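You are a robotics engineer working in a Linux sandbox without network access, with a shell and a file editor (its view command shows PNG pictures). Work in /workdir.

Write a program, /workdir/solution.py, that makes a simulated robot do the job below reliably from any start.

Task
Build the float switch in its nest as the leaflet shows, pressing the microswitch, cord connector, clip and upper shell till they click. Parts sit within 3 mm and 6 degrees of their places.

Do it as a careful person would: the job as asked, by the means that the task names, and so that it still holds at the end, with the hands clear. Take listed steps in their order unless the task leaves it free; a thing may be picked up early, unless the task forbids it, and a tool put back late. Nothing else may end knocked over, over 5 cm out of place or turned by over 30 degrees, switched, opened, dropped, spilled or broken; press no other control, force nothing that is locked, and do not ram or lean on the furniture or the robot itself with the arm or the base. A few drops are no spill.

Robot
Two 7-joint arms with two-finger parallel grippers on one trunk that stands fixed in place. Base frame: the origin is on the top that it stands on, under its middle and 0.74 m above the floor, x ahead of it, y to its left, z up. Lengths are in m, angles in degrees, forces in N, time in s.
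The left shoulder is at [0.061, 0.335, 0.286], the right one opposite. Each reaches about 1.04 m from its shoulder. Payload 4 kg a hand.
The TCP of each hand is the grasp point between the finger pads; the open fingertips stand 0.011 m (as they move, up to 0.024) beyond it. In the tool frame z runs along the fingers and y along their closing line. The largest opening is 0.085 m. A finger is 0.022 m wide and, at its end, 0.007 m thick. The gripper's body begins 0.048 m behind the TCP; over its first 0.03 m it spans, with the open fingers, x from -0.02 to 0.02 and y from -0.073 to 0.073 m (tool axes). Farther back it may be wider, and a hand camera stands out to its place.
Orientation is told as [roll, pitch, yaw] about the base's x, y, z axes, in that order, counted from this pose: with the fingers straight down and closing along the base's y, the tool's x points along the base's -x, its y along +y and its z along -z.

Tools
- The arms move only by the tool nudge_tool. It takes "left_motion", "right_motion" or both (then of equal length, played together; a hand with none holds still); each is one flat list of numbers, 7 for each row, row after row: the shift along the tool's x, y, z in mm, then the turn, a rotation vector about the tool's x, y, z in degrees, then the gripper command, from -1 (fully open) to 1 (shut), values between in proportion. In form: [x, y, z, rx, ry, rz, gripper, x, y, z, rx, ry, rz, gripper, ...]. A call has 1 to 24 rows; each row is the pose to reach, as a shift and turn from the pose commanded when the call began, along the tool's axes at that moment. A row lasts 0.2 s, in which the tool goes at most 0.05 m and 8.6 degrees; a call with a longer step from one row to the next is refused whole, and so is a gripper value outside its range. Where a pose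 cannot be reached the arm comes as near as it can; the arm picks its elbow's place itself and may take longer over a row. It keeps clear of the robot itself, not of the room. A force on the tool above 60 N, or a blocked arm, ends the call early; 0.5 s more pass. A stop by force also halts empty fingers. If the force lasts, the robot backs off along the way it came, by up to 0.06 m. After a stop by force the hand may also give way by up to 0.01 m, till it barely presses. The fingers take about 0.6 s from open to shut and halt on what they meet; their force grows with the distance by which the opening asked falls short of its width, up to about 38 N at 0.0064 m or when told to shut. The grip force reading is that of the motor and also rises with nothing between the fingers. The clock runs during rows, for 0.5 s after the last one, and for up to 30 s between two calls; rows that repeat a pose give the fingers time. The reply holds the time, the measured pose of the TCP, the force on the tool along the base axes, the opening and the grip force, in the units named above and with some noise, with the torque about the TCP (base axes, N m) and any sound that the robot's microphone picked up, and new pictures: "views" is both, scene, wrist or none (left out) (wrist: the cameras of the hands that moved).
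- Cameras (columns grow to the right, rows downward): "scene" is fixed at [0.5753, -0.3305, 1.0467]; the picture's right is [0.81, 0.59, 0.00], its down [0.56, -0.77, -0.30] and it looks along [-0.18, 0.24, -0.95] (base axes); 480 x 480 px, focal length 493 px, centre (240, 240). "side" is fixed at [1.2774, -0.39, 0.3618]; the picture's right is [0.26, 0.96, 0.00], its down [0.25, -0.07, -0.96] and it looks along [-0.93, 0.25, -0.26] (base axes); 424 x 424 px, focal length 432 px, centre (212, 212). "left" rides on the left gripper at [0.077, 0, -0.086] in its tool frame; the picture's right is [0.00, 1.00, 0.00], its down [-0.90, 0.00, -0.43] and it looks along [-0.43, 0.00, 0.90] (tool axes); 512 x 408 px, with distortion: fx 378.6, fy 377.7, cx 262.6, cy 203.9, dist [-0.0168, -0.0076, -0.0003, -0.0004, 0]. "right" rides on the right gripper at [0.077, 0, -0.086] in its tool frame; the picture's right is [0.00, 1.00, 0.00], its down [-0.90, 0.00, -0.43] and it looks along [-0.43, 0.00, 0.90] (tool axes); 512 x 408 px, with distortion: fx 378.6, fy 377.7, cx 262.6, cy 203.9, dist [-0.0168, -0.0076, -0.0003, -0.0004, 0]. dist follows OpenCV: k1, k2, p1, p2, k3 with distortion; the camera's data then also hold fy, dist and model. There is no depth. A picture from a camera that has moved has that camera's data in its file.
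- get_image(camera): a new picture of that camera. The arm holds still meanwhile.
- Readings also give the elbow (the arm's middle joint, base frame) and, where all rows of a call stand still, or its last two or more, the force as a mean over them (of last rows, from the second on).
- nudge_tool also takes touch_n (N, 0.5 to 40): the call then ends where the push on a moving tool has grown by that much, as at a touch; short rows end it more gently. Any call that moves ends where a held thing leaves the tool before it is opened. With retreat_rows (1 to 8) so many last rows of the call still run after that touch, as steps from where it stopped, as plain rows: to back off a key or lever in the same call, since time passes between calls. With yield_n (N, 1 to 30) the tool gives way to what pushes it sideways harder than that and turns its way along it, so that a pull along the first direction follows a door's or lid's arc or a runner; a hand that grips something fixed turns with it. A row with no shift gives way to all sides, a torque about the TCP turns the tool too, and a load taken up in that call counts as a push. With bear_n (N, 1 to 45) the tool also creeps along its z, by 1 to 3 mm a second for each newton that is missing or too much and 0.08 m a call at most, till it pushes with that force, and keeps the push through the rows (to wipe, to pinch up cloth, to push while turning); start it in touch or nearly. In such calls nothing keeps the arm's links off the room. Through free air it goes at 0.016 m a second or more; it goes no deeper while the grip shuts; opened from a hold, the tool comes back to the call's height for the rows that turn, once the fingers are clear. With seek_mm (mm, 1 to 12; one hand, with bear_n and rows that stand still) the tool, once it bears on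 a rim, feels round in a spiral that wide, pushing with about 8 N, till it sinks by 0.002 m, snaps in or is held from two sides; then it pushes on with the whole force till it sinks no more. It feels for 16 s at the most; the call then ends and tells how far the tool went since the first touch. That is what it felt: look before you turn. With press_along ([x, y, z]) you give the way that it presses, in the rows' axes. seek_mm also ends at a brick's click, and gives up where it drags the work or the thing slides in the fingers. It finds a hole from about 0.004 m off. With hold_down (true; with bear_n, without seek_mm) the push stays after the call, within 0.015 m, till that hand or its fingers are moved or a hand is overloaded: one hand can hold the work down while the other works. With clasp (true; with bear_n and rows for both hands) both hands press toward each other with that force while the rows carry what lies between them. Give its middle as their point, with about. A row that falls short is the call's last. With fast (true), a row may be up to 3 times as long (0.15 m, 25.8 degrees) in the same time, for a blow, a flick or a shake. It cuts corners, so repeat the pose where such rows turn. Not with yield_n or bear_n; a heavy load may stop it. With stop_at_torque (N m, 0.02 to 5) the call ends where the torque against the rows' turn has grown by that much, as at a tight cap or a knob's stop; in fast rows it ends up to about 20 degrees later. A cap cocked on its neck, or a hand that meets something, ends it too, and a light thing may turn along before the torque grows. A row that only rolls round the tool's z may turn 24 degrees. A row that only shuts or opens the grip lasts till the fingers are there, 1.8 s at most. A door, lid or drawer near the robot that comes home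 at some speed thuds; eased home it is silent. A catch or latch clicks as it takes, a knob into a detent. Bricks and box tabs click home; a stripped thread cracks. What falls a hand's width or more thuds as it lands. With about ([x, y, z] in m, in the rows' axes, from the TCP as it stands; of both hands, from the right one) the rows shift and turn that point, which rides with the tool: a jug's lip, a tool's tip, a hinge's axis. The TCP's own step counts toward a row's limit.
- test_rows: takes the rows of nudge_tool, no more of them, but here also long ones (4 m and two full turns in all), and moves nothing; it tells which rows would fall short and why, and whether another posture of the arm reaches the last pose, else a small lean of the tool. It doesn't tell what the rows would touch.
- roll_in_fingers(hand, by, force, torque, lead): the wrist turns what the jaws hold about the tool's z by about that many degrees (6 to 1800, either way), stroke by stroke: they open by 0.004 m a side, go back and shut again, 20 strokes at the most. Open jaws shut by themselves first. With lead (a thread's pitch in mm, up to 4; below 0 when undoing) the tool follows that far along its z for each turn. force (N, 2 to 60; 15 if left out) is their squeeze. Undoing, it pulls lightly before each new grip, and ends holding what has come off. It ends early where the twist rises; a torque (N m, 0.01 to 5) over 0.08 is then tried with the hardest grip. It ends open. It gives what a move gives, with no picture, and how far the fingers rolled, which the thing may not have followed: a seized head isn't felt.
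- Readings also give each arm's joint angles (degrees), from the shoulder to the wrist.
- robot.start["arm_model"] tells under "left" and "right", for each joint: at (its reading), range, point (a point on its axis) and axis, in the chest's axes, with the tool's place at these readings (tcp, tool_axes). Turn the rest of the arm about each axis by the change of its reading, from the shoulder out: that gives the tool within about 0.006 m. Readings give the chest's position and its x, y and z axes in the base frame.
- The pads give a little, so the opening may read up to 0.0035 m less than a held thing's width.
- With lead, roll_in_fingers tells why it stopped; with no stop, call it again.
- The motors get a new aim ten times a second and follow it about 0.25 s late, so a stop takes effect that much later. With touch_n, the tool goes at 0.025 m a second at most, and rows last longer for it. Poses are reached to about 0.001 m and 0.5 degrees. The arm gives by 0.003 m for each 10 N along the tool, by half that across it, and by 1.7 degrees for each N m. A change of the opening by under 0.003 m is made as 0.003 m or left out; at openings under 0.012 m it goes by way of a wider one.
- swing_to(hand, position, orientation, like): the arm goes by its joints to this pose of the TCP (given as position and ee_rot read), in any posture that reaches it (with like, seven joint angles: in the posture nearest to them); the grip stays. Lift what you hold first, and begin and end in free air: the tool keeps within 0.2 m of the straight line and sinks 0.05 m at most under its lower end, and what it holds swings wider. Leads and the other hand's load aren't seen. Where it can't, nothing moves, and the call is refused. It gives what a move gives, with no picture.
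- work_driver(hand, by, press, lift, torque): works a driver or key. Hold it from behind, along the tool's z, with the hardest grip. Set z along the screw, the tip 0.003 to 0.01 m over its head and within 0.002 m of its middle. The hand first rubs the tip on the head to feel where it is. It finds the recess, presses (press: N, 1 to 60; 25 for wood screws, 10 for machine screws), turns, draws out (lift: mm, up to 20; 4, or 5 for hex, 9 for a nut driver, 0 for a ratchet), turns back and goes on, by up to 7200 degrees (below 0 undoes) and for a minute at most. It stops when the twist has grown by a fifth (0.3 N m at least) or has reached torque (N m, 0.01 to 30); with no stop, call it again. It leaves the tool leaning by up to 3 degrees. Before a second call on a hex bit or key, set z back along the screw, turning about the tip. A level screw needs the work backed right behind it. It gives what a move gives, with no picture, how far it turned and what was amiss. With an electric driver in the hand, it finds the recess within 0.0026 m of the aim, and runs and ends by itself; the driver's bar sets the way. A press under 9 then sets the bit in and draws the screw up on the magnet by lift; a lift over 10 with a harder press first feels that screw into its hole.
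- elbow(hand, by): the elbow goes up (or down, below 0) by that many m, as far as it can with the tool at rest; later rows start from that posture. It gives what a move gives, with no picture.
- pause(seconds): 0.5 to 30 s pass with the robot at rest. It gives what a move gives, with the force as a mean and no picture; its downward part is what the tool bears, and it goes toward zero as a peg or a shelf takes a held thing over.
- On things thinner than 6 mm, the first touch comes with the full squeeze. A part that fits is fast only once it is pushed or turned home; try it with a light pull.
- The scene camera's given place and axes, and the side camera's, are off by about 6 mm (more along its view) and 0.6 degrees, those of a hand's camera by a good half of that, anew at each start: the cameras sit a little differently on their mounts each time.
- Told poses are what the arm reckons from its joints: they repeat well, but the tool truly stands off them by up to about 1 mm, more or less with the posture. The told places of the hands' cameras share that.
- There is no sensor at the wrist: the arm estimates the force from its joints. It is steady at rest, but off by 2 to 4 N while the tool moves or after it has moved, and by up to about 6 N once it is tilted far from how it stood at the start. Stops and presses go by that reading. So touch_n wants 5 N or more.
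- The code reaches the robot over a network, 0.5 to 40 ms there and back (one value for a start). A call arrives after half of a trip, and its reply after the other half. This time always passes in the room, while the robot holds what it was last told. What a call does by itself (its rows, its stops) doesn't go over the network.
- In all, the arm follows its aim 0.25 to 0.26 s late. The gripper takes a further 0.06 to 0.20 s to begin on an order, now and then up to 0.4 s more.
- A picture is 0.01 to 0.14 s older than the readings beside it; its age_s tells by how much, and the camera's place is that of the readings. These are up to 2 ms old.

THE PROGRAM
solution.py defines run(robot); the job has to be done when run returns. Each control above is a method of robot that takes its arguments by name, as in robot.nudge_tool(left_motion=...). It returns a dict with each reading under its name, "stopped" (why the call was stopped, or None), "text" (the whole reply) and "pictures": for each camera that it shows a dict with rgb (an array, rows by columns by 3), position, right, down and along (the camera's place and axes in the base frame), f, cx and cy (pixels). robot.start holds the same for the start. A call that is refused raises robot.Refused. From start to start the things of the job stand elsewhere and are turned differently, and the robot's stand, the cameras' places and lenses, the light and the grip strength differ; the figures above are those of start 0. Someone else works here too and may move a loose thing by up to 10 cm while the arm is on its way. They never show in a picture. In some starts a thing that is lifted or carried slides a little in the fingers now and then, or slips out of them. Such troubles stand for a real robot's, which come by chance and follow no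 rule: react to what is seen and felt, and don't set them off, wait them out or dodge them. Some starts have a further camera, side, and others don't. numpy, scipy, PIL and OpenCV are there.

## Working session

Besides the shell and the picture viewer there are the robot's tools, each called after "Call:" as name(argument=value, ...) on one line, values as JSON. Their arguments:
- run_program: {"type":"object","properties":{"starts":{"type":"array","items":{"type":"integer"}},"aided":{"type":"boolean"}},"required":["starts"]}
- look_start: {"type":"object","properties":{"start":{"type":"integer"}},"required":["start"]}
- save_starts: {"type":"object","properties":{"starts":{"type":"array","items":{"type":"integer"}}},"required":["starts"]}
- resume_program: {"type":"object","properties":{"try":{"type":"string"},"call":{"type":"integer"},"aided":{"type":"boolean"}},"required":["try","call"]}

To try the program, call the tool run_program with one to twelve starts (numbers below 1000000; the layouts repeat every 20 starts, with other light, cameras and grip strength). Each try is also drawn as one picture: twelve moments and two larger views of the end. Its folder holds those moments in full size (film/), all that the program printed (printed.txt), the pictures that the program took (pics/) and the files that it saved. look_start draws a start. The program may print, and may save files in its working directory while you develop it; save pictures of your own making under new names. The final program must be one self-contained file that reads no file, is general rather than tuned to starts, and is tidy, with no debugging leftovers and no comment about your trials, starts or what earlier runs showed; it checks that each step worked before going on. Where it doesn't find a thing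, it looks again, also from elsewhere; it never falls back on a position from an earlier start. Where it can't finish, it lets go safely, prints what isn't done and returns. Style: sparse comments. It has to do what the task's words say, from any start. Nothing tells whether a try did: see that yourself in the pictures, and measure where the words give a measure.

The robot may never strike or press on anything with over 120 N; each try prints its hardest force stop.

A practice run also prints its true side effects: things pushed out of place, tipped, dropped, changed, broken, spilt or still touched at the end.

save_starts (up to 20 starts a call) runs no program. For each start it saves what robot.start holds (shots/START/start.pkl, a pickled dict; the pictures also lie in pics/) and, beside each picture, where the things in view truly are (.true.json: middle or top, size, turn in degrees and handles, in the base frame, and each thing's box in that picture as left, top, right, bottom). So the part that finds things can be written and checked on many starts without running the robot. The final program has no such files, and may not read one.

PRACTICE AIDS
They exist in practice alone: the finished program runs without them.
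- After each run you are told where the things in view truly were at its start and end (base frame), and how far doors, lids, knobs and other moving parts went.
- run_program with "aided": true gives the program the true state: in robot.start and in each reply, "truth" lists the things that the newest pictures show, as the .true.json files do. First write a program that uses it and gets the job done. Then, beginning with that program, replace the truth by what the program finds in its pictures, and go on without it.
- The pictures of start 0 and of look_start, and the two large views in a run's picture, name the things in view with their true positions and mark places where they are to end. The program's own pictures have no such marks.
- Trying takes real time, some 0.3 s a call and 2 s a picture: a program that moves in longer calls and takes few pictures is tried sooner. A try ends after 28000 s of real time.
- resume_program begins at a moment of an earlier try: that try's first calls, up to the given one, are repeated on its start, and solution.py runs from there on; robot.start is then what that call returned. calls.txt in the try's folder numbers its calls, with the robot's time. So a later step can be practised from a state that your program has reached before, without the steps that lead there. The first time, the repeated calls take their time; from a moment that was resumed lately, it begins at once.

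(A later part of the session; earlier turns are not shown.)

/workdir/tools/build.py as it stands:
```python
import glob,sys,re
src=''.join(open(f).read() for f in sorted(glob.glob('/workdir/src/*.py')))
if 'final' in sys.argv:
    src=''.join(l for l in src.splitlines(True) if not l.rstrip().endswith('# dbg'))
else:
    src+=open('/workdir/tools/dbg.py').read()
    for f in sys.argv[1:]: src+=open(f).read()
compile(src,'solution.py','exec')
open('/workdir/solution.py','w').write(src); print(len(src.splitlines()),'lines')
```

```bash
cd /workdir; cat src/40_arm.py
```

```text
# ---------------------------------------------------------------- arms

def hand_spheres(opening):
    """Spheres (x, y, z, radius in the tool frame) that cover the gripper and its cameras."""
    half = opening / 2
    rows = [(0, 0, -0.125, 0.045), (0, 0, -0.08, 0.043), (0.077, 0, -0.092, 0.028), (0.05, 0, -0.12, 0.025),
            (0.05, 0.025, -0.165, 0.032), (0.05, -0.025, -0.165, 0.032), (-0.05, 0, -0.11, 0.028)]
    for s in (-1, 1):
        rows += [(0, s * (half + 0.005), 0.005, 0.013), (0, s * (half + 0.012), -0.02, 0.017),
                 (0, s * (half * 0.5 + 0.033), -0.055, 0.022)]
    return np.array(rows)


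HAND_POINTS = np.vstack([sphere[:3] + sphere[3] * unit(np.array(list(itertools.product((-1, 0, 1), repeat=3))))
                         for sphere in hand_spheres(0)[:7]])
MAST = np.array([(0, 0, 0.03, 0.06), (0.055, 0, 0.09, 0.04), (-0.08, 0, 0.1, 0.05)]
                + [(-0.005 - 0.2 * z, 0, z, 0.035) for z in np.arange(0.1, 0.7, 0.04)])
HEAD = np.array([(-0.1, 0, 0.72, 0.11)])
MARGIN = 0.008


def gap(a, b):
    """Least distance between two sets of spheres."""
    return (np.linalg.norm(a[:, None, :3] - b[None, :, :3], axis=2) - a[:, None, 3] - b[None, :, 3]).min()


class Chain:
    """Kinematics of one arm in the base frame."""

    def __init__(self, start, side):
        m = start['arm_model'][side]
        chest = frame(np.array(start['chest axes'], float).T, start['chest position'])
        self.mirror = 1 if side == 'right' else -1
        self.at = np.array(m['at'], float)
        self.low, self.high = np.array(m['range'], float).T
        self.point = apply(chest, m['point'])
        self.axis = unit(np.array(m['axis'], float) @ chest[:3, :3].T)
        self.tool = chest @ frame(Rotation.from_matrix(np.array(m['tool_axes']).T).as_matrix(), m['tcp'])
        self.K = np.array([np.cross(np.eye(3), a) for a in self.axis])
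        self.K2 = self.K @ self.K
        self.foot = self.point[0, :2]

    def forward(self, q):
        a = np.radians(q - self.at)[:, None, None]
        steps = np.eye(3) + np.sin(a) * self.K + (1 - np.cos(a)) * self.K2
        R, t = np.eye(3), np.zeros(3)
        pts, axes = np.empty((7, 3)), np.empty((7, 3))
        for i in range(7):
            pts[i], axes[i] = R @ self.point[i] + t, R @ self.axis[i]
            R = R @ steps[i]
            t = pts[i] - R @ self.point[i]
        return frame(R, t) @ self.tool, pts, axes

    def solve(self, T, swivel=0.0, seed=None):
        """Elbow-up joint angles for a tool pose, with the third joint at swivel; None if out of reach."""
        wrist = T[:3, 3] - 0.3095 * T[:3, 2]
        out = wrist - [*self.foot, self.point[1, 2]]
        span = np.linalg.norm(out)
        if not 0.247 < span < 0.728:
            return None
        if seed is None:
            j1 = self.mirror * math.degrees(math.atan2(out[1], out[0]))
            j4 = 180 - math.degrees(math.acos((0.2758 - span ** 2) / 0.2645))
            j2 = math.degrees(math.acos(out[2] / span) - math.acos((0.0783 + span ** 2) / (0.8416 * span)))
            j7 = wrap(self.mirror * heading(T) - j1)
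            seed = [j1, j2, 0, j4, 0, 180 - j2 - j4, j7]
        q = np.array(seed, float)
        free = np.arange(7) != 2
        for _ in range(60):
            q[2] += np.clip(swivel - q[2], -10, 10)
            now, pts, axes = self.forward(q)
            e = np.r_[T[:3, 3] - now[:3, 3], 0.3 * np.radians(rotvec(T @ inv(now)))]
            if np.linalg.norm(e) < 1e-4 and q[2] == swivel:
                q[6] = wrap(q[6])
                return q if self.within(q) else None
            J = np.vstack([np.cross(axes, now[:3, 3] - pts).T, 0.3 * axes.T])[:, free]
            dq = J.T @ np.linalg.solve(J @ J.T + 2e-5 * np.eye(6), e)
            q[free] += np.degrees(dq * min(1, 0.3 / np.abs(dq).max()))
        return None

    def within(self, q):
        """Whether a posture keeps off the joints' limits and off a straight wrist, where the elbow swings about."""
        margin = np.array([5, 5, 5, 1, 5, 3, 8])
        return bool(np.all(q > self.low + margin) and np.all(q < self.high - margin) and q[5] > 15)

    def spheres(self, q, opening=0.085):
        """Spheres over the base, the links and the hand, and the tool's pose."""
        T, pts, _ = self.forward(q)
        base = np.array([(*self.foot, z, 0.055) for z in np.arange(0.03, 0.32, 0.045)])
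        links = [np.c_[np.linspace(pts[a], pts[b], n)[1:], np.full(n - 1, r)]
                 for a, b, n, r in ((1, 3, 9, 0.058), (3, 5, 8, 0.053), (5, 6, 5, 0.046))]
        hand = hand_spheres(opening)
        hand[:, :3] = apply(T, hand[:, :3])
        return base, np.vstack(links), hand, T


class Arm:
    """One arm: its readings, its camera, straight moves of the tool and planned swings."""

    def __init__(self, cell, side):
        self.cell, self.side = cell, side
        self.chain = Chain(cell.robot.start, side)
        self.command, self.load = -1.0, None
        self.mount, self.calibrated = np.eye(4), False
        self.offset, self.stray, self.gaps, self.lift = np.zeros(3), np.eye(4), [], 0.0
        self.aim = self.pose
        self.register(cell.robot.start['pictures'][side])

    def read(self, key):
        return np.array(self.cell.last[f'{self.side}_{key}'], float)

    @property
    def pose(self):
        return shift(*self.read('position') - self.offset) @ turn(*self.read('ee_rot')) @ DOWN

    @property
    def joints(self):
        return self.read('joint angles')

    @property
    def width(self):
        return float(self.read('width'))

    @property
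    def other(self):
        return next(a for a in self.cell.arms if a is not self)

    def register(self, picture):
        """Splits what the told TCP and the told camera disagree by into an offset in the room and one on the hand."""
        tool = told_pose(picture) @ inv(CAMERA)
        self.gaps.append(np.c_[np.eye(3), tool[:3, :3], self.read('position') - tool[:3, 3]])
        # While the hand points down, the two can't be told apart in height; the one in the room is small.
        height = np.clip(np.array(self.gaps)[:, 2, 6].mean(), -0.0003, 0.0012)
        prior = np.diag([0.15, 0.15, 10, 0.3, 0.3, 0.1]) @ np.c_[np.eye(6), [0, 0, height, 0, 0, 0]]
        rows = np.vstack([prior, *self.gaps])
        offset, on_hand = np.split(np.linalg.lstsq(rows[:, :6], rows[:, 6], rcond=None)[0], 2)
        offset = offset - self.lift * UP
        self.aim = shift(*self.offset - offset) @ self.aim
        self.offset, self.stray = offset, inv(CAMERA) @ shift(*on_hand) @ CAMERA

    def correct(self, by):
        """From now on the hand is taken to stand higher by so much."""
        self.lift, self.offset, self.aim = self.lift + by, self.offset - by * UP, shift(z=by) @ self.aim

    def look(self):
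        picture = self.cell.robot.get_image(camera=self.side)['pictures'][self.side]
        self.register(picture)
        return View(picture, self)

    def calibrate(self):
        """Finds how the camera sits on the hand from its pictures of the finger pads."""
        found = []
        for width in (0.07, 0.055, 0.04, 0.025, 0.06, 0.045, 0.03):
            self.open(width)
            view, pads = self.look(), pad_model(self.width)
            view.fingers = view.fingers[:0]
            hits = matches(view, pads, [view.tool @ shift(z=z * MM) for z in range(-27, 28, 3)], 0.016, level=False)
            T, share = best_of(fit([view], pads, T, (5, 5, 5, 0.35, 0.35, 0.35), view.tool,
                                   spreads=(4, 3, 2, 1.3, 1, 0.8, 0.8)) for _, T in ranked(hits)[:3])
            mount = inv(CAMERA) @ inv(T) @ view.pose
            note('mount', self.side, mount[:3, 3] / MM, rotvec(mount), share)  # dbg
            if share > 0.45:
                found.append(np.r_[mount[:3, 3], np.radians(rotvec(mount))])
            if len(found) == 4:
                self.mount, self.calibrated = twist(np.median(found, axis=0)), True
                return
        raise Trouble(f'the {self.side} camera does not show its fingers')

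    def check(self):
        stopped = self.cell.last['stopped']
        halted = stopped and 'as was asked' not in stopped
        if halted:
            self.aim = self.pose
        if self.load and self.width < max(self.load.width - 0.005, 0.002):
            part, self.load = self.load.part, None
            part.lose(apply(self.pose, (0, 0, 0.02)))
            raise Trouble(f'the {part.name} slipped out of the fingers')
        if halted:
            raise Trouble(stopped)

    def arrive(self):
        """In free air the commanded pose, which rows count from, is near the measured one."""
        off = inv(self.aim) @ self.pose
        if np.linalg.norm(off[:3, 3]) > 0.0018 or np.linalg.norm(rotvec(off)) > 0.9:
            note('NOTE resync', pose_text(off))  # dbg
            self.aim = self.pose

    def rows(self, poses, **options):
        """Plays poses of the tool; tells whether it ran to the end rather than stopping at a touch."""
        steps = [inv(self.aim) @ T for T in poses]
        flat = [float(v) for D in steps for v in (*D[:3, 3] / MM, *rotvec(D), self.command)]
        stopped = self.cell.call('nudge_tool', **{f'{self.side}_motion': flat}, **options)['stopped']
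        passed = [self.aim] + self.through(poses, 0.0001) if stopped else poses[-1:]
        here = self.pose[:3, 3]
        self.aim = min(passed, key=lambda T: np.linalg.norm(T[:3, 3] - here))
        self.check()
        return not stopped

    def through(self, poses, pace):
        """Poses at most a pace apart that lead from the commanded one through some others."""
        steps = []
        for a, b in zip([self.aim, *poses], poses):
            D = inv(a) @ b
            v = np.r_[D[:3, 3], np.radians(rotvec(D))]
            n = max(1, math.ceil(np.linalg.norm(v[:3]) / pace), math.ceil(np.linalg.norm(v[3:]) / 0.1))
            steps += [a @ twist(v * i / n) for i in range(1, n + 1)]
        return steps

    def play(self, poses, pace, **options):
        steps = self.through(poses, pace) + [poses[-1]]
        return all(self.rows(steps[i:i + 24], **options) for i in range(0, len(steps), 24))

    def rise(self, by, pace=0.02):
        self.play([shift(z=by) @ self.aim], pace)
        self.arrive()

    def rise_clear(self):
        """Takes the fingers and what they hold above everything on the bench."""
        pts = [finger_points(self.width)]
        if self.load:
            pts.append(apply(self.load.pose, self.load.part.model.vertices))
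        short = self.cell.headroom() - apply(self.pose, np.vstack(pts))[:, 2].min()
        if short > 0.004:
            self.rise(short)

    def approach(self, T):
        """Goes to a pose through what should be free air."""
        if not self.play([T], 0.005, touch_n=9):
            raise Trouble(f'the {self.side} hand met something on its way')
        self.arrive()

    def feel(self, *poses):
        """Goes slowly through some poses and stops at a touch; tells whether it got to the end."""
        return self.play(poses, 0.001, touch_n=7)

    def fingertips_at(self, point):
        """The pose, headed as now, in which the shut fingers point straight down at a point and touch it."""
        return shift(*point + tip_reach(0) * UP) @ turn(z=heading(self.pose @ DOWN)) @ DOWN

    def open(self, width):
        self.command, self.load = float(np.clip(1 - width / 0.0425, -1, 1)), None
        self.rows([self.aim] * 2)

    def clearance(self, q, opening=0.085, others=None):
        """Least distance of the arm in a posture from the room, the mast and the other arm."""
        base, links, hand, _ = self.chain.spheres(q, opening)
        body = np.vstack([links, hand])
        others = self.other.joints if others is None else others
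        fixed = np.vstack([MAST, HEAD, *self.other.chain.spheres(others)[:3]])
        return min(gap(body, fixed), gap(hand, base), self.cell.room_gap(body))

    def path_clear(self, a, b, floor, opening, need):
        n = max(2, int(np.abs(b - a)[:6].max() / 3), int(abs(b[6] - a[6]) / 12))
        for q in np.linspace(a, b, n + 1)[1:]:
            if self.chain.forward(q)[0][2, 3] < floor or self.clearance(q, opening) < need:
                return False
        return True

    def level_path(self, a, b):
        """Postures between two others that keep the tool's height as on a straight line."""
        za, zb = (self.chain.forward(q)[0][2, 3] for q in (a, b))
        mid = (a + b) / 2
        T = self.chain.forward(mid)[0]
        sag = T[2, 3] - (za + zb) / 2
        if abs(sag) < 0.006 + 0.15 * abs(za - zb) or max(abs(a[2]), abs(b[2])) > 50:
            return [b]
        q = self.chain.solve(shift(z=-sag) @ T, mid[2], mid)
        return [b] if q is None else self.level_path(a, q) + self.level_path(q, b)

    def route(self, goal, opening):
        start = self.joints
        ends = [self.chain.forward(q)[0] for q in (start, goal)]
        floor = min(T[2, 3] for T in ends) - 0.012
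        need = min(0.012, self.clearance(start, opening) - 0.003, self.clearance(goal, opening) - 0.003)

        def through(vias):
            path = [start]
            for q in [*vias, goal]:
                path += self.level_path(path[-1], q)
            ok = all(self.path_clear(a, b, floor, opening, need) for a, b in zip(path, path[1:]))
            return path[1:] if ok else None

        path = through([])
        if path:
            return path
        rng = np.random.default_rng(0)
        for draw in range(400):
            spread = 0.04 + draw * 0.0008
            vias = []
            for share in ([rng.uniform(0.2, 0.8)] if draw % 3 == 0 else [rng.uniform(0, 0.3), rng.uniform(0.7, 1)]):
                q = start + share * (goal - start)
                p = self.chain.forward(q)[0][:3, 3] + rng.normal(size=3) * spread * [1, 1, 0]
                p[2] = max(p[2], floor + 0.012) + max(0, rng.normal() * (spread - 0.06))
                via = self.chain.solve(shift(*p) @ DOWN @ turn(z=180), float(np.clip(q[2], -40, 40)))
                if via is None:
                    via = self.chain.solve(shift(*p) @ DOWN @ turn(z=90), float(np.clip(q[2], -40, 40)))
                if via is not None:
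                    via[6] = (start[6] if share < 0.3 else goal[6]) if len(vias) or share < 0.3 else q[6]
                    vias.append(via)
            if vias and all(self.clearance(q, opening) > need for q in vias):
                path = through(vias)
                if path:
                    return path
        raise Trouble(f'no free way for the {self.side} arm')

    def swing(self, q, splits=2):
        """Goes to a posture by the joints; where that is refused, in two halves."""
        T = self.chain.forward(q)[0]
        rpy = Rotation.from_matrix((T @ DOWN)[:3, :3]).as_euler('xyz', degrees=True)
        try:
            self.cell.call('swing_to', hand=self.side, position=(T[:3, 3] + self.offset).tolist(),
                           orientation=rpy.tolist(), like=q.tolist())
        except self.cell.robot.Refused:
            if not splits:
                raise
            self.swing((self.joints + q) / 2, splits - 1)
            return self.swing(q, splits - 1)
        self.aim = T
        self.arrive()
        self.check()

    def posture(self, poses, opening, margin, others):
        """Joint angles for the first pose, with an elbow that suits all of the poses, and a cost."""
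        cost = None
        for swivel in (0, 20, -20, 40, -40):
            qs = []
            for T in poses:
                q = self.chain.solve(T, swivel, qs[-1] if qs else None)
                if q is None or (qs and abs(q[6] - qs[-1][6]) > 90):
                    break
                qs.append(q)
            else:
                room = min(self.clearance(q, opening, others) for q in qs)
                if room > margin:
                    return qs[0], abs(swivel) / 40 + max(0, 0.04 - room) / 0.02
                cost = math.inf
        return None, cost

    def rests(self):
        """Folded postures that hold the hand high."""
        turns = (30, 60, 5) if self.side == 'left' else (-55, -20, 10)
        return [np.array([j1, -6, 0, 66, 0, 108, np.clip(self.joints[6], -150, 150)]) for j1 in turns]

    def go(self, goal):
        if np.abs(goal - self.joints).max() > 1.5:
            self.rise_clear()
            for q in self.route(goal, max(self.width, 0.03)):
                self.swing(q)

    def park(self):
        if self.pose[2, 3] < 0.5:
            self.go(next((q for q in self.rests() if self.clearance(q) > 0.02), self.rests()[0]))
```

```bash
cd /workdir; diff -r src src_126 && echo same; python3 tools/build.py final; rm -rf __pycache__; grep -nE "dbg|note\(|truth|trace\(|VERBOSE|open\(['\"]|pickle|pose_text" solution.py; awk 'length>120' solution.py | wc -l; python3 -m pyflakes solution.py 2>&1 | head; cp solution.py view/final_127.py
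```

```text
same
1991 lines
0
python3.13: No module named pyflakes
```

Call:
run_program(starts=[269,270,271,272,273,274,275,276,277,278,279,280])

```text
start 269: the program ran to its end; ended at 585 s after 336 calls; force stops 0; side effects: none; picture: runs/127_start269/film.png
truly, at the start (base frame, m): lower shell middle [0.504, -0.241, 0.009], turned 126.0 degrees; ball cage middle [0.555, 0.078, 0.008], turned -6.0 degrees; striker middle [0.375, -0.085, 0.01], turned -69.0 degrees; steel ball middle [0.677, 0.06, 0.01], turned 129.0 degrees; microswitch middle [0.31, -0.132, 0.005], turned 109.0 degrees; cord connector middle [0.44, 0.091, 0.008], turned -137.0 degrees; cage clip middle [0.348, 0.07, 0.008], turned -179.0 degrees; upper shell middle [0.745, -0.131, 0.014], turned -144.0 degrees; leaflet middle [0.419, 0.281, 0.133], turned -3.0 degrees
truly, at the end (base frame, m): lower shell middle [0.502, -0.05, 0.017], turned 0.0 degrees; ball cage middle [0.484, -0.051, 0.02], turned 0.0 degrees; striker middle [0.505, -0.051, 0.025], turned 0.0 degrees; steel ball middle [0.481, -0.05, 0.024], turned 109.0 degrees; microswitch middle [0.524, -0.05, 0.023], turned 1.0 degrees; cord connector middle [0.56, -0.05, 0.022], turned 0.0 degrees; cage clip middle [0.484, -0.051, 0.032], turned -180.0 degrees; upper shell middle [0.502, -0.05, 0.032], turned 0.0 degrees
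Trouble: the lower shell slipped out of the fingers
Trouble: the microswitch is not as it was seen
Trouble: the upper shell slipped out of the fingers
The float switch is built.

start 270: the program ran to its end; ended at 394 s after 259 calls; force stops 0; side effects: none; picture: runs/127_start270/film.png
truly, at the start (base frame, m): lower shell middle [0.419, -0.272, 0.009], turned 52.0 degrees; ball cage middle [0.341, -0.119, 0.008], turned -131.0 degrees; striker middle [0.573, -0.243, 0.01], turned -49.0 degrees; steel ball middle [0.362, -0.034, 0.01], turned 143.0 degrees; microswitch middle [0.347, 0.017, 0.005], turned -108.0 degrees; cord connector middle [0.508, 0.103, 0.008], turned -127.0 degrees; cage clip middle [0.571, 0.132, 0.008], turned -149.0 degrees; upper shell middle [0.646, 0.026, 0.014], turned -164.0 degrees; leaflet middle [0.495, 0.282, 0.133], turned 2.0 degrees
truly, at the end (base frame, m): lower shell middle [0.452, -0.05, 0.017], turned 0.0 degrees; ball cage middle [0.434, -0.049, 0.02], turned 0.0 degrees; striker middle [0.455, -0.049, 0.025], turned 0.0 degrees; steel ball middle [0.43, -0.049, 0.024], turned 144.0 degrees; microswitch middle [0.474, -0.05, 0.023], turned 0.0 degrees; cord connector middle [0.51, -0.049, 0.022], turned -1.0 degrees; cage clip middle [0.434, -0.049, 0.032], turned -180.0 degrees; upper shell middle [0.452, -0.05, 0.032], turned 1.0 degrees
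Trouble: the ball cage is not as it was seen
The float switch is built.

start 271: the program ran to its end; ended at 543 s after 321 calls; force stops 0; side effects: none; picture: runs/127_start271/film.png
truly, at the start (base frame, m): lower shell middle [0.148, -0.037, 0.009], turned 17.0 degrees; ball cage middle [0.41, -0.188, 0.008], turned -98.0 degrees; striker middle [0.365, 0.165, 0.01], turned -84.0 degrees; steel ball middle [0.426, 0.037, 0.01], turned -87.0 degrees; microswitch middle [0.488, 0.064, 0.005], turned -58.0 degrees; cord connector middle [0.64, -0.213, 0.008], turned 23.0 degrees; cage clip middle [0.298, -0.176, 0.008], turned 52.0 degrees; upper shell middle [0.638, -0.002, 0.014], turned 47.0 degrees; leaflet middle [0.393, 0.312, 0.133], turned -6.0 degrees
truly, at the end (base frame, m): lower shell middle [0.402, -0.05, 0.017], turned 0.0 degrees; ball cage middle [0.384, -0.05, 0.02], turned 0.0 degrees; striker middle [0.405, -0.05, 0.025], turned 0.0 degrees; steel ball middle [0.381, -0.05, 0.024], turned -108.0 degrees; microswitch middle [0.424, -0.05, 0.023], turned 0.0 degrees; cord connector middle [0.46, -0.051, 0.022], turned 0.0 degrees; cage clip middle [0.384, -0.05, 0.032], turned 0.0 degrees; upper shell middle [0.402, -0.05, 0.032], turned 0.0 degrees
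Trouble: the lower shell is not as it was seen
Trouble: the fingers did not close on the lower shell
The float switch is built.

start 272: the program ran to its end; ended at 464 s after 285 calls; force stops 0; side effects: none; picture: runs/127_start272/film.png
truly, at the start (base frame, m): lower shell middle [0.138, -0.203, 0.009], turned -117.0 degrees; ball cage middle [0.449, -0.228, 0.008], turned -19.0 degrees; striker middle [0.379, 0.117, 0.01], turned -3.0 degrees; steel ball middle [0.262, -0.474, 0.01], turned 11.0 degrees; microswitch middle [0.317, 0.034, 0.005], turned 127.0 degrees; cord connector middle [0.345, -0.281, 0.008], turned 117.0 degrees; cage clip middle [0.213, 0.026, 0.008], turned 60.0 degrees; upper shell middle [0.416, -0.097, 0.014], turned 70.0 degrees; leaflet middle [0.653, -0.168, 0.133], turned -72.0 degrees
truly, at the end (base frame, m): lower shell middle [0.3, -0.153, 0.017], turned -90.0 degrees; ball cage middle [0.3, -0.135, 0.02], turned -90.0 degrees; striker middle [0.301, -0.156, 0.025], turned -91.0 degrees; steel ball middle [0.301, -0.132, 0.024], turned -40.0 degrees; microswitch middle [0.3, -0.175, 0.023], turned -91.0 degrees; cord connector middle [0.3, -0.211, 0.022], turned -91.0 degrees; cage clip middle [0.3, -0.135, 0.032], turned 90.0 degrees; upper shell middle [0.3, -0.152, 0.032], turned -90.0 degrees
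Trouble: the lower shell is not as it was seen
The float switch is built.

start 273: the program ran to its end; ended at 410 s after 256 calls; force stops 0; side effects: none; picture: runs/127_start273/film.png
truly, at the start (base frame, m): lower shell middle [0.205, -0.054, 0.009], turned 39.0 degrees; ball cage middle [0.423, -0.169, 0.008], turned 173.0 degrees; striker middle [0.498, 0.039, 0.01], turned 77.0 degrees; steel ball middle [0.535, -0.177, 0.01], turned 5.0 degrees; microswitch middle [0.43, 0.089, 0.005], turned 129.0 degrees; cord connector middle [0.308, -0.059, 0.008], turned 164.0 degrees; cage clip middle [0.623, 0.032, 0.008], turned -50.0 degrees; upper shell middle [0.322, -0.212, 0.014], turned 157.0 degrees; leaflet middle [0.468, 0.313, 0.133], turned 8.0 degrees
truly, at the end (base frame, m): lower shell middle [0.452, -0.05, 0.017], turned 0.0 degrees; ball cage middle [0.435, -0.05, 0.02], turned 0.0 degrees; striker middle [0.455, -0.051, 0.025], turned 0.0 degrees; steel ball middle [0.431, -0.051, 0.024], turned 4.0 degrees; microswitch middle [0.474, -0.05, 0.023], turned 0.0 degrees; cord connector middle [0.51, -0.05, 0.022], turned 0.0 degrees; cage clip middle [0.435, -0.05, 0.032], turned 0.0 degrees; upper shell middle [0.452, -0.05, 0.032], turned 0.0 degrees
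Trouble: the microswitch is not as it was seen
The float switch is built.

start 274: the program ran to its end; ended at 450 s after 279 calls; force stops 0; side effects: none; picture: runs/127_start274/film.png
truly, at the start (base frame, m): lower shell middle [0.333, -0.12, 0.009], turned 136.0 degrees; ball cage middle [0.175, -0.073, 0.008], turned -61.0 degrees; striker middle [0.651, 0.001, 0.01], turned 92.0 degrees; steel ball middle [0.726, -0.235, 0.01], turned -139.0 degrees; microswitch middle [0.539, -0.152, 0.005], turned -144.0 degrees; cord connector middle [0.526, -0.218, 0.008], turned 38.0 degrees; cage clip middle [0.375, 0.062, 0.008], turned 57.0 degrees; upper shell middle [0.754, -0.021, 0.014], turned 97.0 degrees; leaflet middle [0.472, 0.294, 0.133], turned -6.0 degrees
truly, at the end (base frame, m): lower shell middle [0.502, -0.05, 0.017], turned 0.0 degrees; ball cage middle [0.485, -0.049, 0.02], turned 0.0 degrees; striker middle [0.506, -0.049, 0.025], turned 2.0 degrees; steel ball middle [0.481, -0.049, 0.024], turned -99.0 degrees; microswitch middle [0.524, -0.05, 0.023], turned 0.0 degrees; cord connector middle [0.56, -0.05, 0.022], turned 0.0 degrees; cage clip middle [0.485, -0.049, 0.032], turned 0.0 degrees; upper shell middle [0.502, -0.05, 0.032], turned 0.0 degrees
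The float switch is built.

start 275: the program ran to its end; ended at 586 s after 338 calls; force stops 0; side effects: none; picture: runs/127_start275/film.png
truly, at the start (base frame, m): lower shell middle [0.294, -0.111, 0.009], turned 132.0 degrees; ball cage middle [0.295, -0.382, 0.008], turned -80.0 degrees; striker middle [0.412, -0.199, 0.01], turned 49.0 degrees; steel ball middle [0.392, -0.329, 0.01], turned 20.0 degrees; microswitch middle [0.125, -0.1, 0.005], turned -22.0 degrees; cord connector middle [0.424, -0.392, 0.008], turned -27.0 degrees; cage clip middle [0.18, -0.315, 0.008], turned 138.0 degrees; upper shell middle [0.512, -0.293, 0.014], turned 62.0 degrees; leaflet middle [0.497, 0.011, 0.133], turned -39.0 degrees
truly, at the end (base frame, m): lower shell middle [0.214, -0.214, 0.017], turned -45.0 degrees; ball cage middle [0.201, -0.202, 0.02], turned -45.0 degrees; striker middle [0.216, -0.217, 0.025], turned -45.0 degrees; steel ball middle [0.199, -0.2, 0.024], turned -171.0 degrees; microswitch middle [0.23, -0.23, 0.023], turned -45.0 degrees; cord connector middle [0.255, -0.255, 0.022], turned -45.0 degrees; cage clip middle [0.201, -0.202, 0.032], turned 135.0 degrees; upper shell middle [0.214, -0.214, 0.032], turned -45.0 degrees
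Trouble: the striker does not sit in its place
The float switch is built.

start 276: the program ran to its end; ended at 420 s after 271 calls; force stops 0; side effects: none; picture: runs/127_start276/film.png
truly, at the start (base frame, m): lower shell middle [0.122, -0.034, 0.009], turned -33.0 degrees; ball cage middle [0.518, 0.071, 0.008], turned -35.0 degrees; striker middle [0.266, 0.011, 0.01], turned 175.0 degrees; steel ball middle [0.34, 0.066, 0.01], turned -15.0 degrees; microswitch middle [0.205, 0.11, 0.005], turned 5.0 degrees; cord connector middle [0.5, -0.227, 0.008], turned -11.0 degrees; cage clip middle [0.253, -0.083, 0.008], turned 26.0 degrees; upper shell middle [0.641, -0.102, 0.014], turned 105.0 degrees; leaflet middle [0.393, 0.262, 0.133], turned 2.0 degrees
truly, at the end (base frame, m): lower shell middle [0.402, -0.05, 0.017], turned 0.0 degrees; ball cage middle [0.384, -0.05, 0.02], turned 0.0 degrees; striker middle [0.404, -0.05, 0.025], turned 0.0 degrees; steel ball middle [0.38, -0.05, 0.024], turned -16.0 degrees; microswitch middle [0.424, -0.05, 0.023], turned 0.0 degrees; cord connector middle [0.46, -0.05, 0.022], turned 0.0 degrees; cage clip middle [0.384, -0.05, 0.032], turned 0.0 degrees; upper shell middle [0.402, -0.05, 0.032], turned 0.0 degrees
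The float switch is built.

start 277: the program ran to its end; ended at 496 s after 311 calls; force stops 0; side effects: none; picture: runs/127_start277/film.png
truly, at the start (base frame, m): lower shell middle [0.237, -0.215, 0.009], turned -153.0 degrees; ball cage middle [0.228, -0.037, 0.008], turned 174.0 degrees; striker middle [0.246, 0.037, 0.01], turned 39.0 degrees; steel ball middle [0.603, -0.134, 0.01], turned -58.0 degrees; microswitch middle [0.188, 0.02, 0.005], turned 32.0 degrees; cord connector middle [0.335, -0.267, 0.008], turned -166.0 degrees; cage clip middle [0.464, -0.175, 0.008], turned -143.0 degrees; upper shell middle [0.488, 0.031, 0.014], turned -61.0 degrees; leaflet middle [0.425, 0.257, 0.133], turned -8.0 degrees
truly, at the end (base frame, m): lower shell middle [0.402, -0.1, 0.017], turned 0.0 degrees; ball cage middle [0.385, -0.1, 0.02], turned 0.0 degrees; striker middle [0.405, -0.1, 0.025], turned 0.0 degrees; steel ball middle [0.383, -0.1, 0.024], turned 2.0 degrees; microswitch middle [0.425, -0.1, 0.023], turned 0.0 degrees; cord connector middle [0.46, -0.1, 0.022], turned 0.0 degrees; cage clip middle [0.385, -0.1, 0.032], turned 179.0 degrees; upper shell middle [0.402, -0.1, 0.032], turned 0.0 degrees
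The float switch is built.

start 278: the program ran to its end; ended at 996 s after 465 calls; force stops 0; side effects: none; picture: runs/127_start278/film.png
truly, at the start (base frame, m): lower shell middle [0.419, 0.093, 0.009], turned -31.0 degrees; ball cage middle [0.41, -0.291, 0.008], turned 68.0 degrees; striker middle [0.361, 0.008, 0.01], turned -75.0 degrees; steel ball middle [0.172, -0.244, 0.01], turned 33.0 degrees; microswitch middle [0.243, 0.118, 0.005], turned -42.0 degrees; cord connector middle [0.301, 0.019, 0.008], turned 66.0 degrees; cage clip middle [0.201, 0.056, 0.008], turned 124.0 degrees; upper shell middle [0.314, -0.427, 0.014], turned 11.0 degrees; leaflet middle [0.652, -0.092, 0.133], turned -84.0 degrees
truly, at the end (base frame, m): lower shell middle [0.3, -0.152, 0.017], turned -90.0 degrees; ball cage middle [0.3, -0.135, 0.02], turned -90.0 degrees; striker middle [0.299, -0.155, 0.025], turned -89.0 degrees; steel ball middle [0.3, -0.131, 0.024], turned 43.0 degrees; microswitch middle [0.3, -0.175, 0.023], turned -90.0 degrees; cord connector middle [0.3, -0.21, 0.022], turned -89.0 degrees; cage clip middle [0.3, -0.135, 0.032], turned 90.0 degrees; upper shell middle [0.3, -0.152, 0.032], turned -90.0 degrees
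Trouble: the lower shell is not as it was seen
Trouble: the ball cage slipped out of the fingers
Trouble: the ball cage is not as it was seen
Trouble: the ball cage is not as it was seen
Trouble: the ball cage slipped out of the fingers
Trouble: the upper shell slipped out of the fingers
The float switch is built.

start 279: the program ran to its end; ended at 471 s after 306 calls; force stops 0; side effects: none; picture: runs/127_start279/film.png
truly, at the start (base frame, m): lower shell middle [0.384, -0.19, 0.009], turned -65.0 degrees; ball cage middle [0.294, -0.211, 0.008], turned -40.0 degrees; striker middle [0.474, -0.254, 0.01], turned -18.0 degrees; steel ball middle [0.57, 0.016, 0.01], turned -27.0 degrees; microswitch middle [0.554, 0.079, 0.005], turned -58.0 degrees; cord connector middle [0.608, -0.203, 0.008], turned 94.0 degrees; cage clip middle [0.23, -0.009, 0.008], turned 26.0 degrees; upper shell middle [0.662, -0.059, 0.014], turned 115.0 degrees; leaflet middle [0.558, 0.25, 0.133], turned 11.0 degrees
truly, at the end (base frame, m): lower shell middle [0.503, -0.1, 0.017], turned 0.0 degrees; ball cage middle [0.485, -0.1, 0.02], turned 0.0 degrees; striker middle [0.505, -0.1, 0.025], turned 0.0 degrees; steel ball middle [0.482, -0.101, 0.024], turned -26.0 degrees; microswitch middle [0.525, -0.1, 0.023], turned 0.0 degrees; cord connector middle [0.561, -0.1, 0.022], turned 0.0 degrees; cage clip middle [0.485, -0.1, 0.032], turned 0.0 degrees; upper shell middle [0.502, -0.1, 0.032], turned 0.0 degrees
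Trouble: the microswitch is not as it was seen
The float switch is built.

start 280: the program ran to its end; ended at 477 s after 300 calls; force stops 0; side effects: none; picture: runs/127_start280/film.png
truly, at the start (base frame, m): lower shell middle [0.15, 0.067, 0.009], turned -81.0 degrees; ball cage middle [0.26, -0.038, 0.008], turned 13.0 degrees; striker middle [0.405, -0.215, 0.01], turned -114.0 degrees; steel ball middle [0.501, -0.2, 0.01], turned -26.0 degrees; microswitch middle [0.28, -0.171, 0.005], turned 154.0 degrees; cord connector middle [0.424, 0.046, 0.008], turned -91.0 degrees; cage clip middle [0.721, -0.03, 0.008], turned 28.0 degrees; upper shell middle [0.514, -0.35, 0.014], turned -64.0 degrees; leaflet middle [0.433, 0.254, 0.133], turned -5.0 degrees
truly, at the end (base frame, m): lower shell middle [0.452, -0.1, 0.017], turned 0.0 degrees; ball cage middle [0.435, -0.099, 0.02], turned 0.0 degrees; striker middle [0.456, -0.099, 0.025], turned 0.0 degrees; steel ball middle [0.431, -0.1, 0.024], turned -27.0 degrees; microswitch middle [0.475, -0.1, 0.023], turned 0.0 degrees; cord connector middle [0.51, -0.1, 0.022], turned 0.0 degrees; cage clip middle [0.435, -0.099, 0.032], turned 180.0 degrees; upper shell middle [0.452, -0.1, 0.032], turned 0.0 degrees
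Trouble: the ball cage slipped out of the fingers
Trouble: the striker is not as it was seen
The float switch is built.
```

```bash
cd /workdir; ls runs/127_start278; sed -n 1,60p tools/rep.py
```

```text
calls.txt
film
film.png
pics
printed.txt
solution.py
import sys,glob,re
# rep.py first last : one block per run with the unusual lines
a=int(sys.argv[1]); b=int(sys.argv[2]) if len(sys.argv)>2 else a
for d in sorted(glob.glob('/workdir/runs/*')):
    n=int(d.split('/')[-1].split('_')[0])
    if not a<=n<=b: continue
    try: L=open(d+'/notes.txt').read().splitlines()+[l for l in open(d+'/printed.txt').read().splitlines() if not l.startswith(('TROUBLE','ALL','END'))]
    except Exception: continue
    if '>>>>> LIVE' in L: L=L[L.index('>>>>> LIVE'):]
    snaps=sum('heard: snap' in l for l in L)
    print('##',d.split('/')[-1],'DONE' if any('ALL DONE' in l for l in L) else 'NOT DONE','snaps',snaps,[l for l in L if l.startswith('END')][-1:] )
    part=''; last=''; k=0
    for l in L:
        if re.search(r'\] (hardest press.*|stops so far: \d+)$',l) and 'stopped' not in l: continue
        if l.startswith('====='): part=l[6:].rsplit(' ',2)[0]
        odd=l.startswith(('TROUBLE','SLID','Traceback','set down','NOTE','astray ','   rivals')) or 'Error' in l or (l.startswith('   [') and 'as much as was asked' not in l and 'heard: snap' not in l)
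        m=re.search(r'proud (\S+)',l)
        if m and float(m[1])>(8.6 if 'ball' in part and 'steel' in part else 2.3): odd=True
        if l.startswith('grasp') and not l.startswith('grasp (0, 0) True'): odd=True
        if 'astray took' in l: odd=False
        if odd and k<int(sys.argv[3]) if len(sys.argv)>3 else odd and k<25: print('   ',part,':',l.strip()[:170]); k+=1
```

View /workdir/runs/127_start278/film.png

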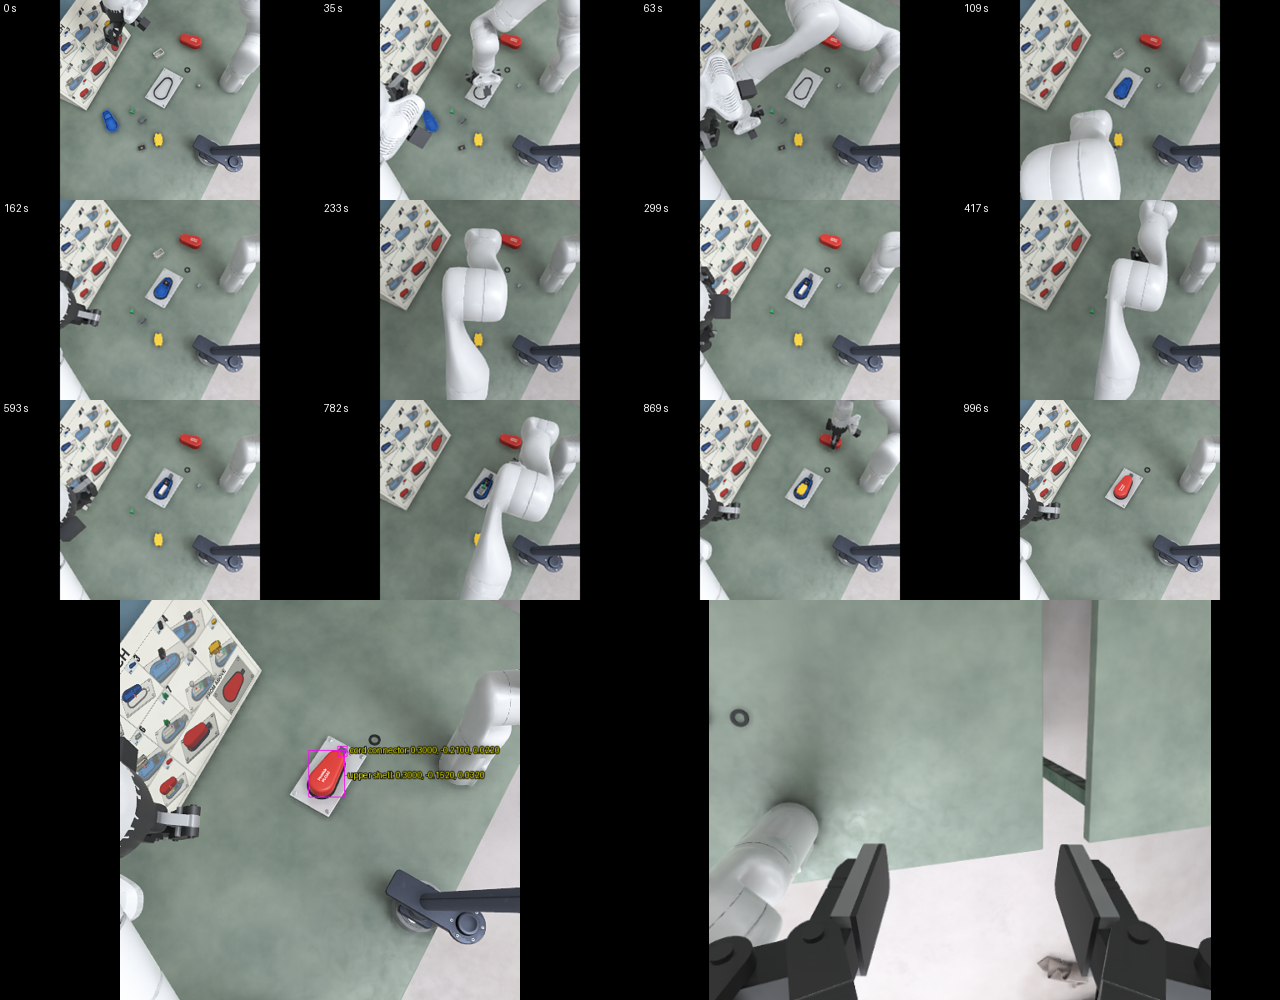

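```bash
cd /workdir; cat > /tmp/chk.py <<'E'
import numpy as np
# lower, cage, striker, ball, switch, connector, clip, upper : x y z yaw (mm, deg)
R={
269:"502 -50 17 0;484 -51 20 0;505 -51 25 0;481 -50 24 0;524 -50 23 1;560 -50 22 0;484 -51 32 -180;502 -50 32 0",
270:"452 -50 17 0;434 -49 20 0;455 -49 25 0;430 -49 24 0;474 -50 23 0;510 -49 22 -1;434 -49 32 -180;452 -50 32 1",
271:"402 -50 17 0;384 -50 20 0;405 -50 25 0;381 -50 24 0;424 -50 23 0;460 -51 22 0;384 -50 32 0;402 -50 32 0",
272:"300 -153 17 -90;300 -135 20 -90;301 -156 25 -91;301 -132 24 -90;300 -175 23 -91;300 -211 22 -91;300 -135 32 90;300 -152 32 -90",
273:"452 -50 17 0;435 -50 20 0;455 -51 25 0;431 -51 24 0;474 -50 23 0;510 -50 22 0;435 -50 32 0;452 -50 32 0",
274:"502 -50 17 0;485 -49 20 0;506 -49 25 2;481 -49 24 0;524 -50 23 0;560 -50 22 0;485 -49 32 0;502 -50 32 0",
275:"214 -214 17 -45;201 -202 20 -45;216 -217 25 -45;199 -200 24 -45;230 -230 23 -45;255 -255 22 -45;201 -202 32 135;214 -214 32 -45",
276:"402 -50 17 0;384 -50 20 0;404 -50 25 0;380 -50 24 0;424 -50 23 0;460 -50 22 0;384 -50 32 0;402 -50 32 0",
277:"402 -100 17 0;385 -100 20 0;405 -100 25 0;383 -100 24 0;425 -100 23 0;460 -100 22 0;385 -100 32 179;402 -100 32 0",
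278:"300 -152 17 -90;300 -135 20 -90;299 -155 25 -89;300 -131 24 -90;300 -175 23 -90;300 -210 22 -89;300 -135 32 90;300 -152 32 -90",
279:"503 -100 17 0;485 -100 20 0;505 -100 25 0;482 -101 24 0;525 -100 23 0;561 -100 22 0;485 -100 32 0;502 -100 32 0",
280:"452 -100 17 0;435 -99 20 0;456 -99 25 0;431 -100 24 0;475 -100 23 0;510 -100 22 0;435 -99 32 180;452 -100 32 0"}
names='lower cage striker ball switch conn clip upper'.split()
X=[0,-18,4.6,-21,22,58,-18,0]; Z=[17,20,25,24,23,22,32,32]
for s,t in R.items():
    a=np.array([[float(v) for v in p.split()] for p in t.split(';')]); h=np.radians(a[0,3])
    d=a[:,:2]-a[0,:2]; x=d@[np.cos(h),np.sin(h)]-X; y=d@[-np.sin(h),np.cos(h)]; z=a[:,2]-Z
    e=np.sqrt(x*x+y*y+z*z); w=np.abs((a[:,3]-a[0,3]+90)%180-90)
    print(s,'worst %.1f mm (%s), %.0f deg'%(e.max(),names[e.argmax()],w.max()),np.round(x,1))
E
python3 /tmp/chk.py; head -5 runs/127_start276/calls.txt; for d in runs/127_*; do echo $d $(grep -ciE "snap|click" $d/calls.txt); done; grep -n "striker" src/25_parts.py
```

```text
269 worst 1.9 mm (striker), 1 deg [ 0.   0.  -1.6  0.   0.   0.   0.   0. ]
270 worst 1.9 mm (striker), 1 deg [ 0.   0.  -1.6 -1.   0.   0.   0.   0. ]
271 worst 1.6 mm (striker), 0 deg [ 0.   0.  -1.6  0.   0.   0.   0.   0. ]
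272 worst 1.9 mm (striker), 1 deg [ 0.   0.  -1.6  0.   0.   0.   0.  -1. ]
273 worst 1.9 mm (striker), 0 deg [ 0.   1.  -1.6  0.   0.   0.   1.   0. ]
274 worst 1.4 mm (cage), 2 deg [ 0.   1.  -0.6  0.   0.   0.   1.   0. ]
275 worst 1.3 mm (striker), 0 deg [ 0.   0.3 -1.1  0.5  0.6 -0.   0.3  0. ]
276 worst 2.6 mm (striker), 0 deg [ 0.   0.  -2.6 -1.   0.   0.   0.   0. ]
277 worst 2.0 mm (ball), 1 deg [ 0.   1.  -1.6  2.   1.   0.   1.   0. ]
278 worst 1.9 mm (striker), 1 deg [ 0.   1.  -1.6  0.   1.   0.   1.   0. ]
279 worst 2.6 mm (striker), 0 deg [ 0.   0.  -2.6  0.   0.   0.   0.  -1. ]
280 worst 1.4 mm (cage), 0 deg [ 0.   1.  -0.6  0.   1.   0.   1.   0. ]
1 1.6 s nudge_tool
2 3.1 s nudge_tool
3 7.0 s swing_to
4 9.4 s swing_to
5 9.5 s get_image
runs/127_start269 0
runs/127_start270 0
runs/127_start271 0
runs/127_start272 0
runs/127_start273 0
runs/127_start274 0
runs/127_start275 0
runs/127_start276 0
runs/127_start277 0
runs/127_start278 0
runs/127_start279 0
runs/127_start280 0
6:REVERSIBLE = ('microswitch', 'cord connector', 'striker')
48:def striker_solids():
73:    it is let go and slack how far off it may sit. The striker is left 1.3 mm short of the cage's end wall,
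131:        Part('striker', Model(striker_solids()), place=(2.5, 6.6), way=[(-1.3, 5), (0, 2.5)], release=-2, slack=1.1,
```

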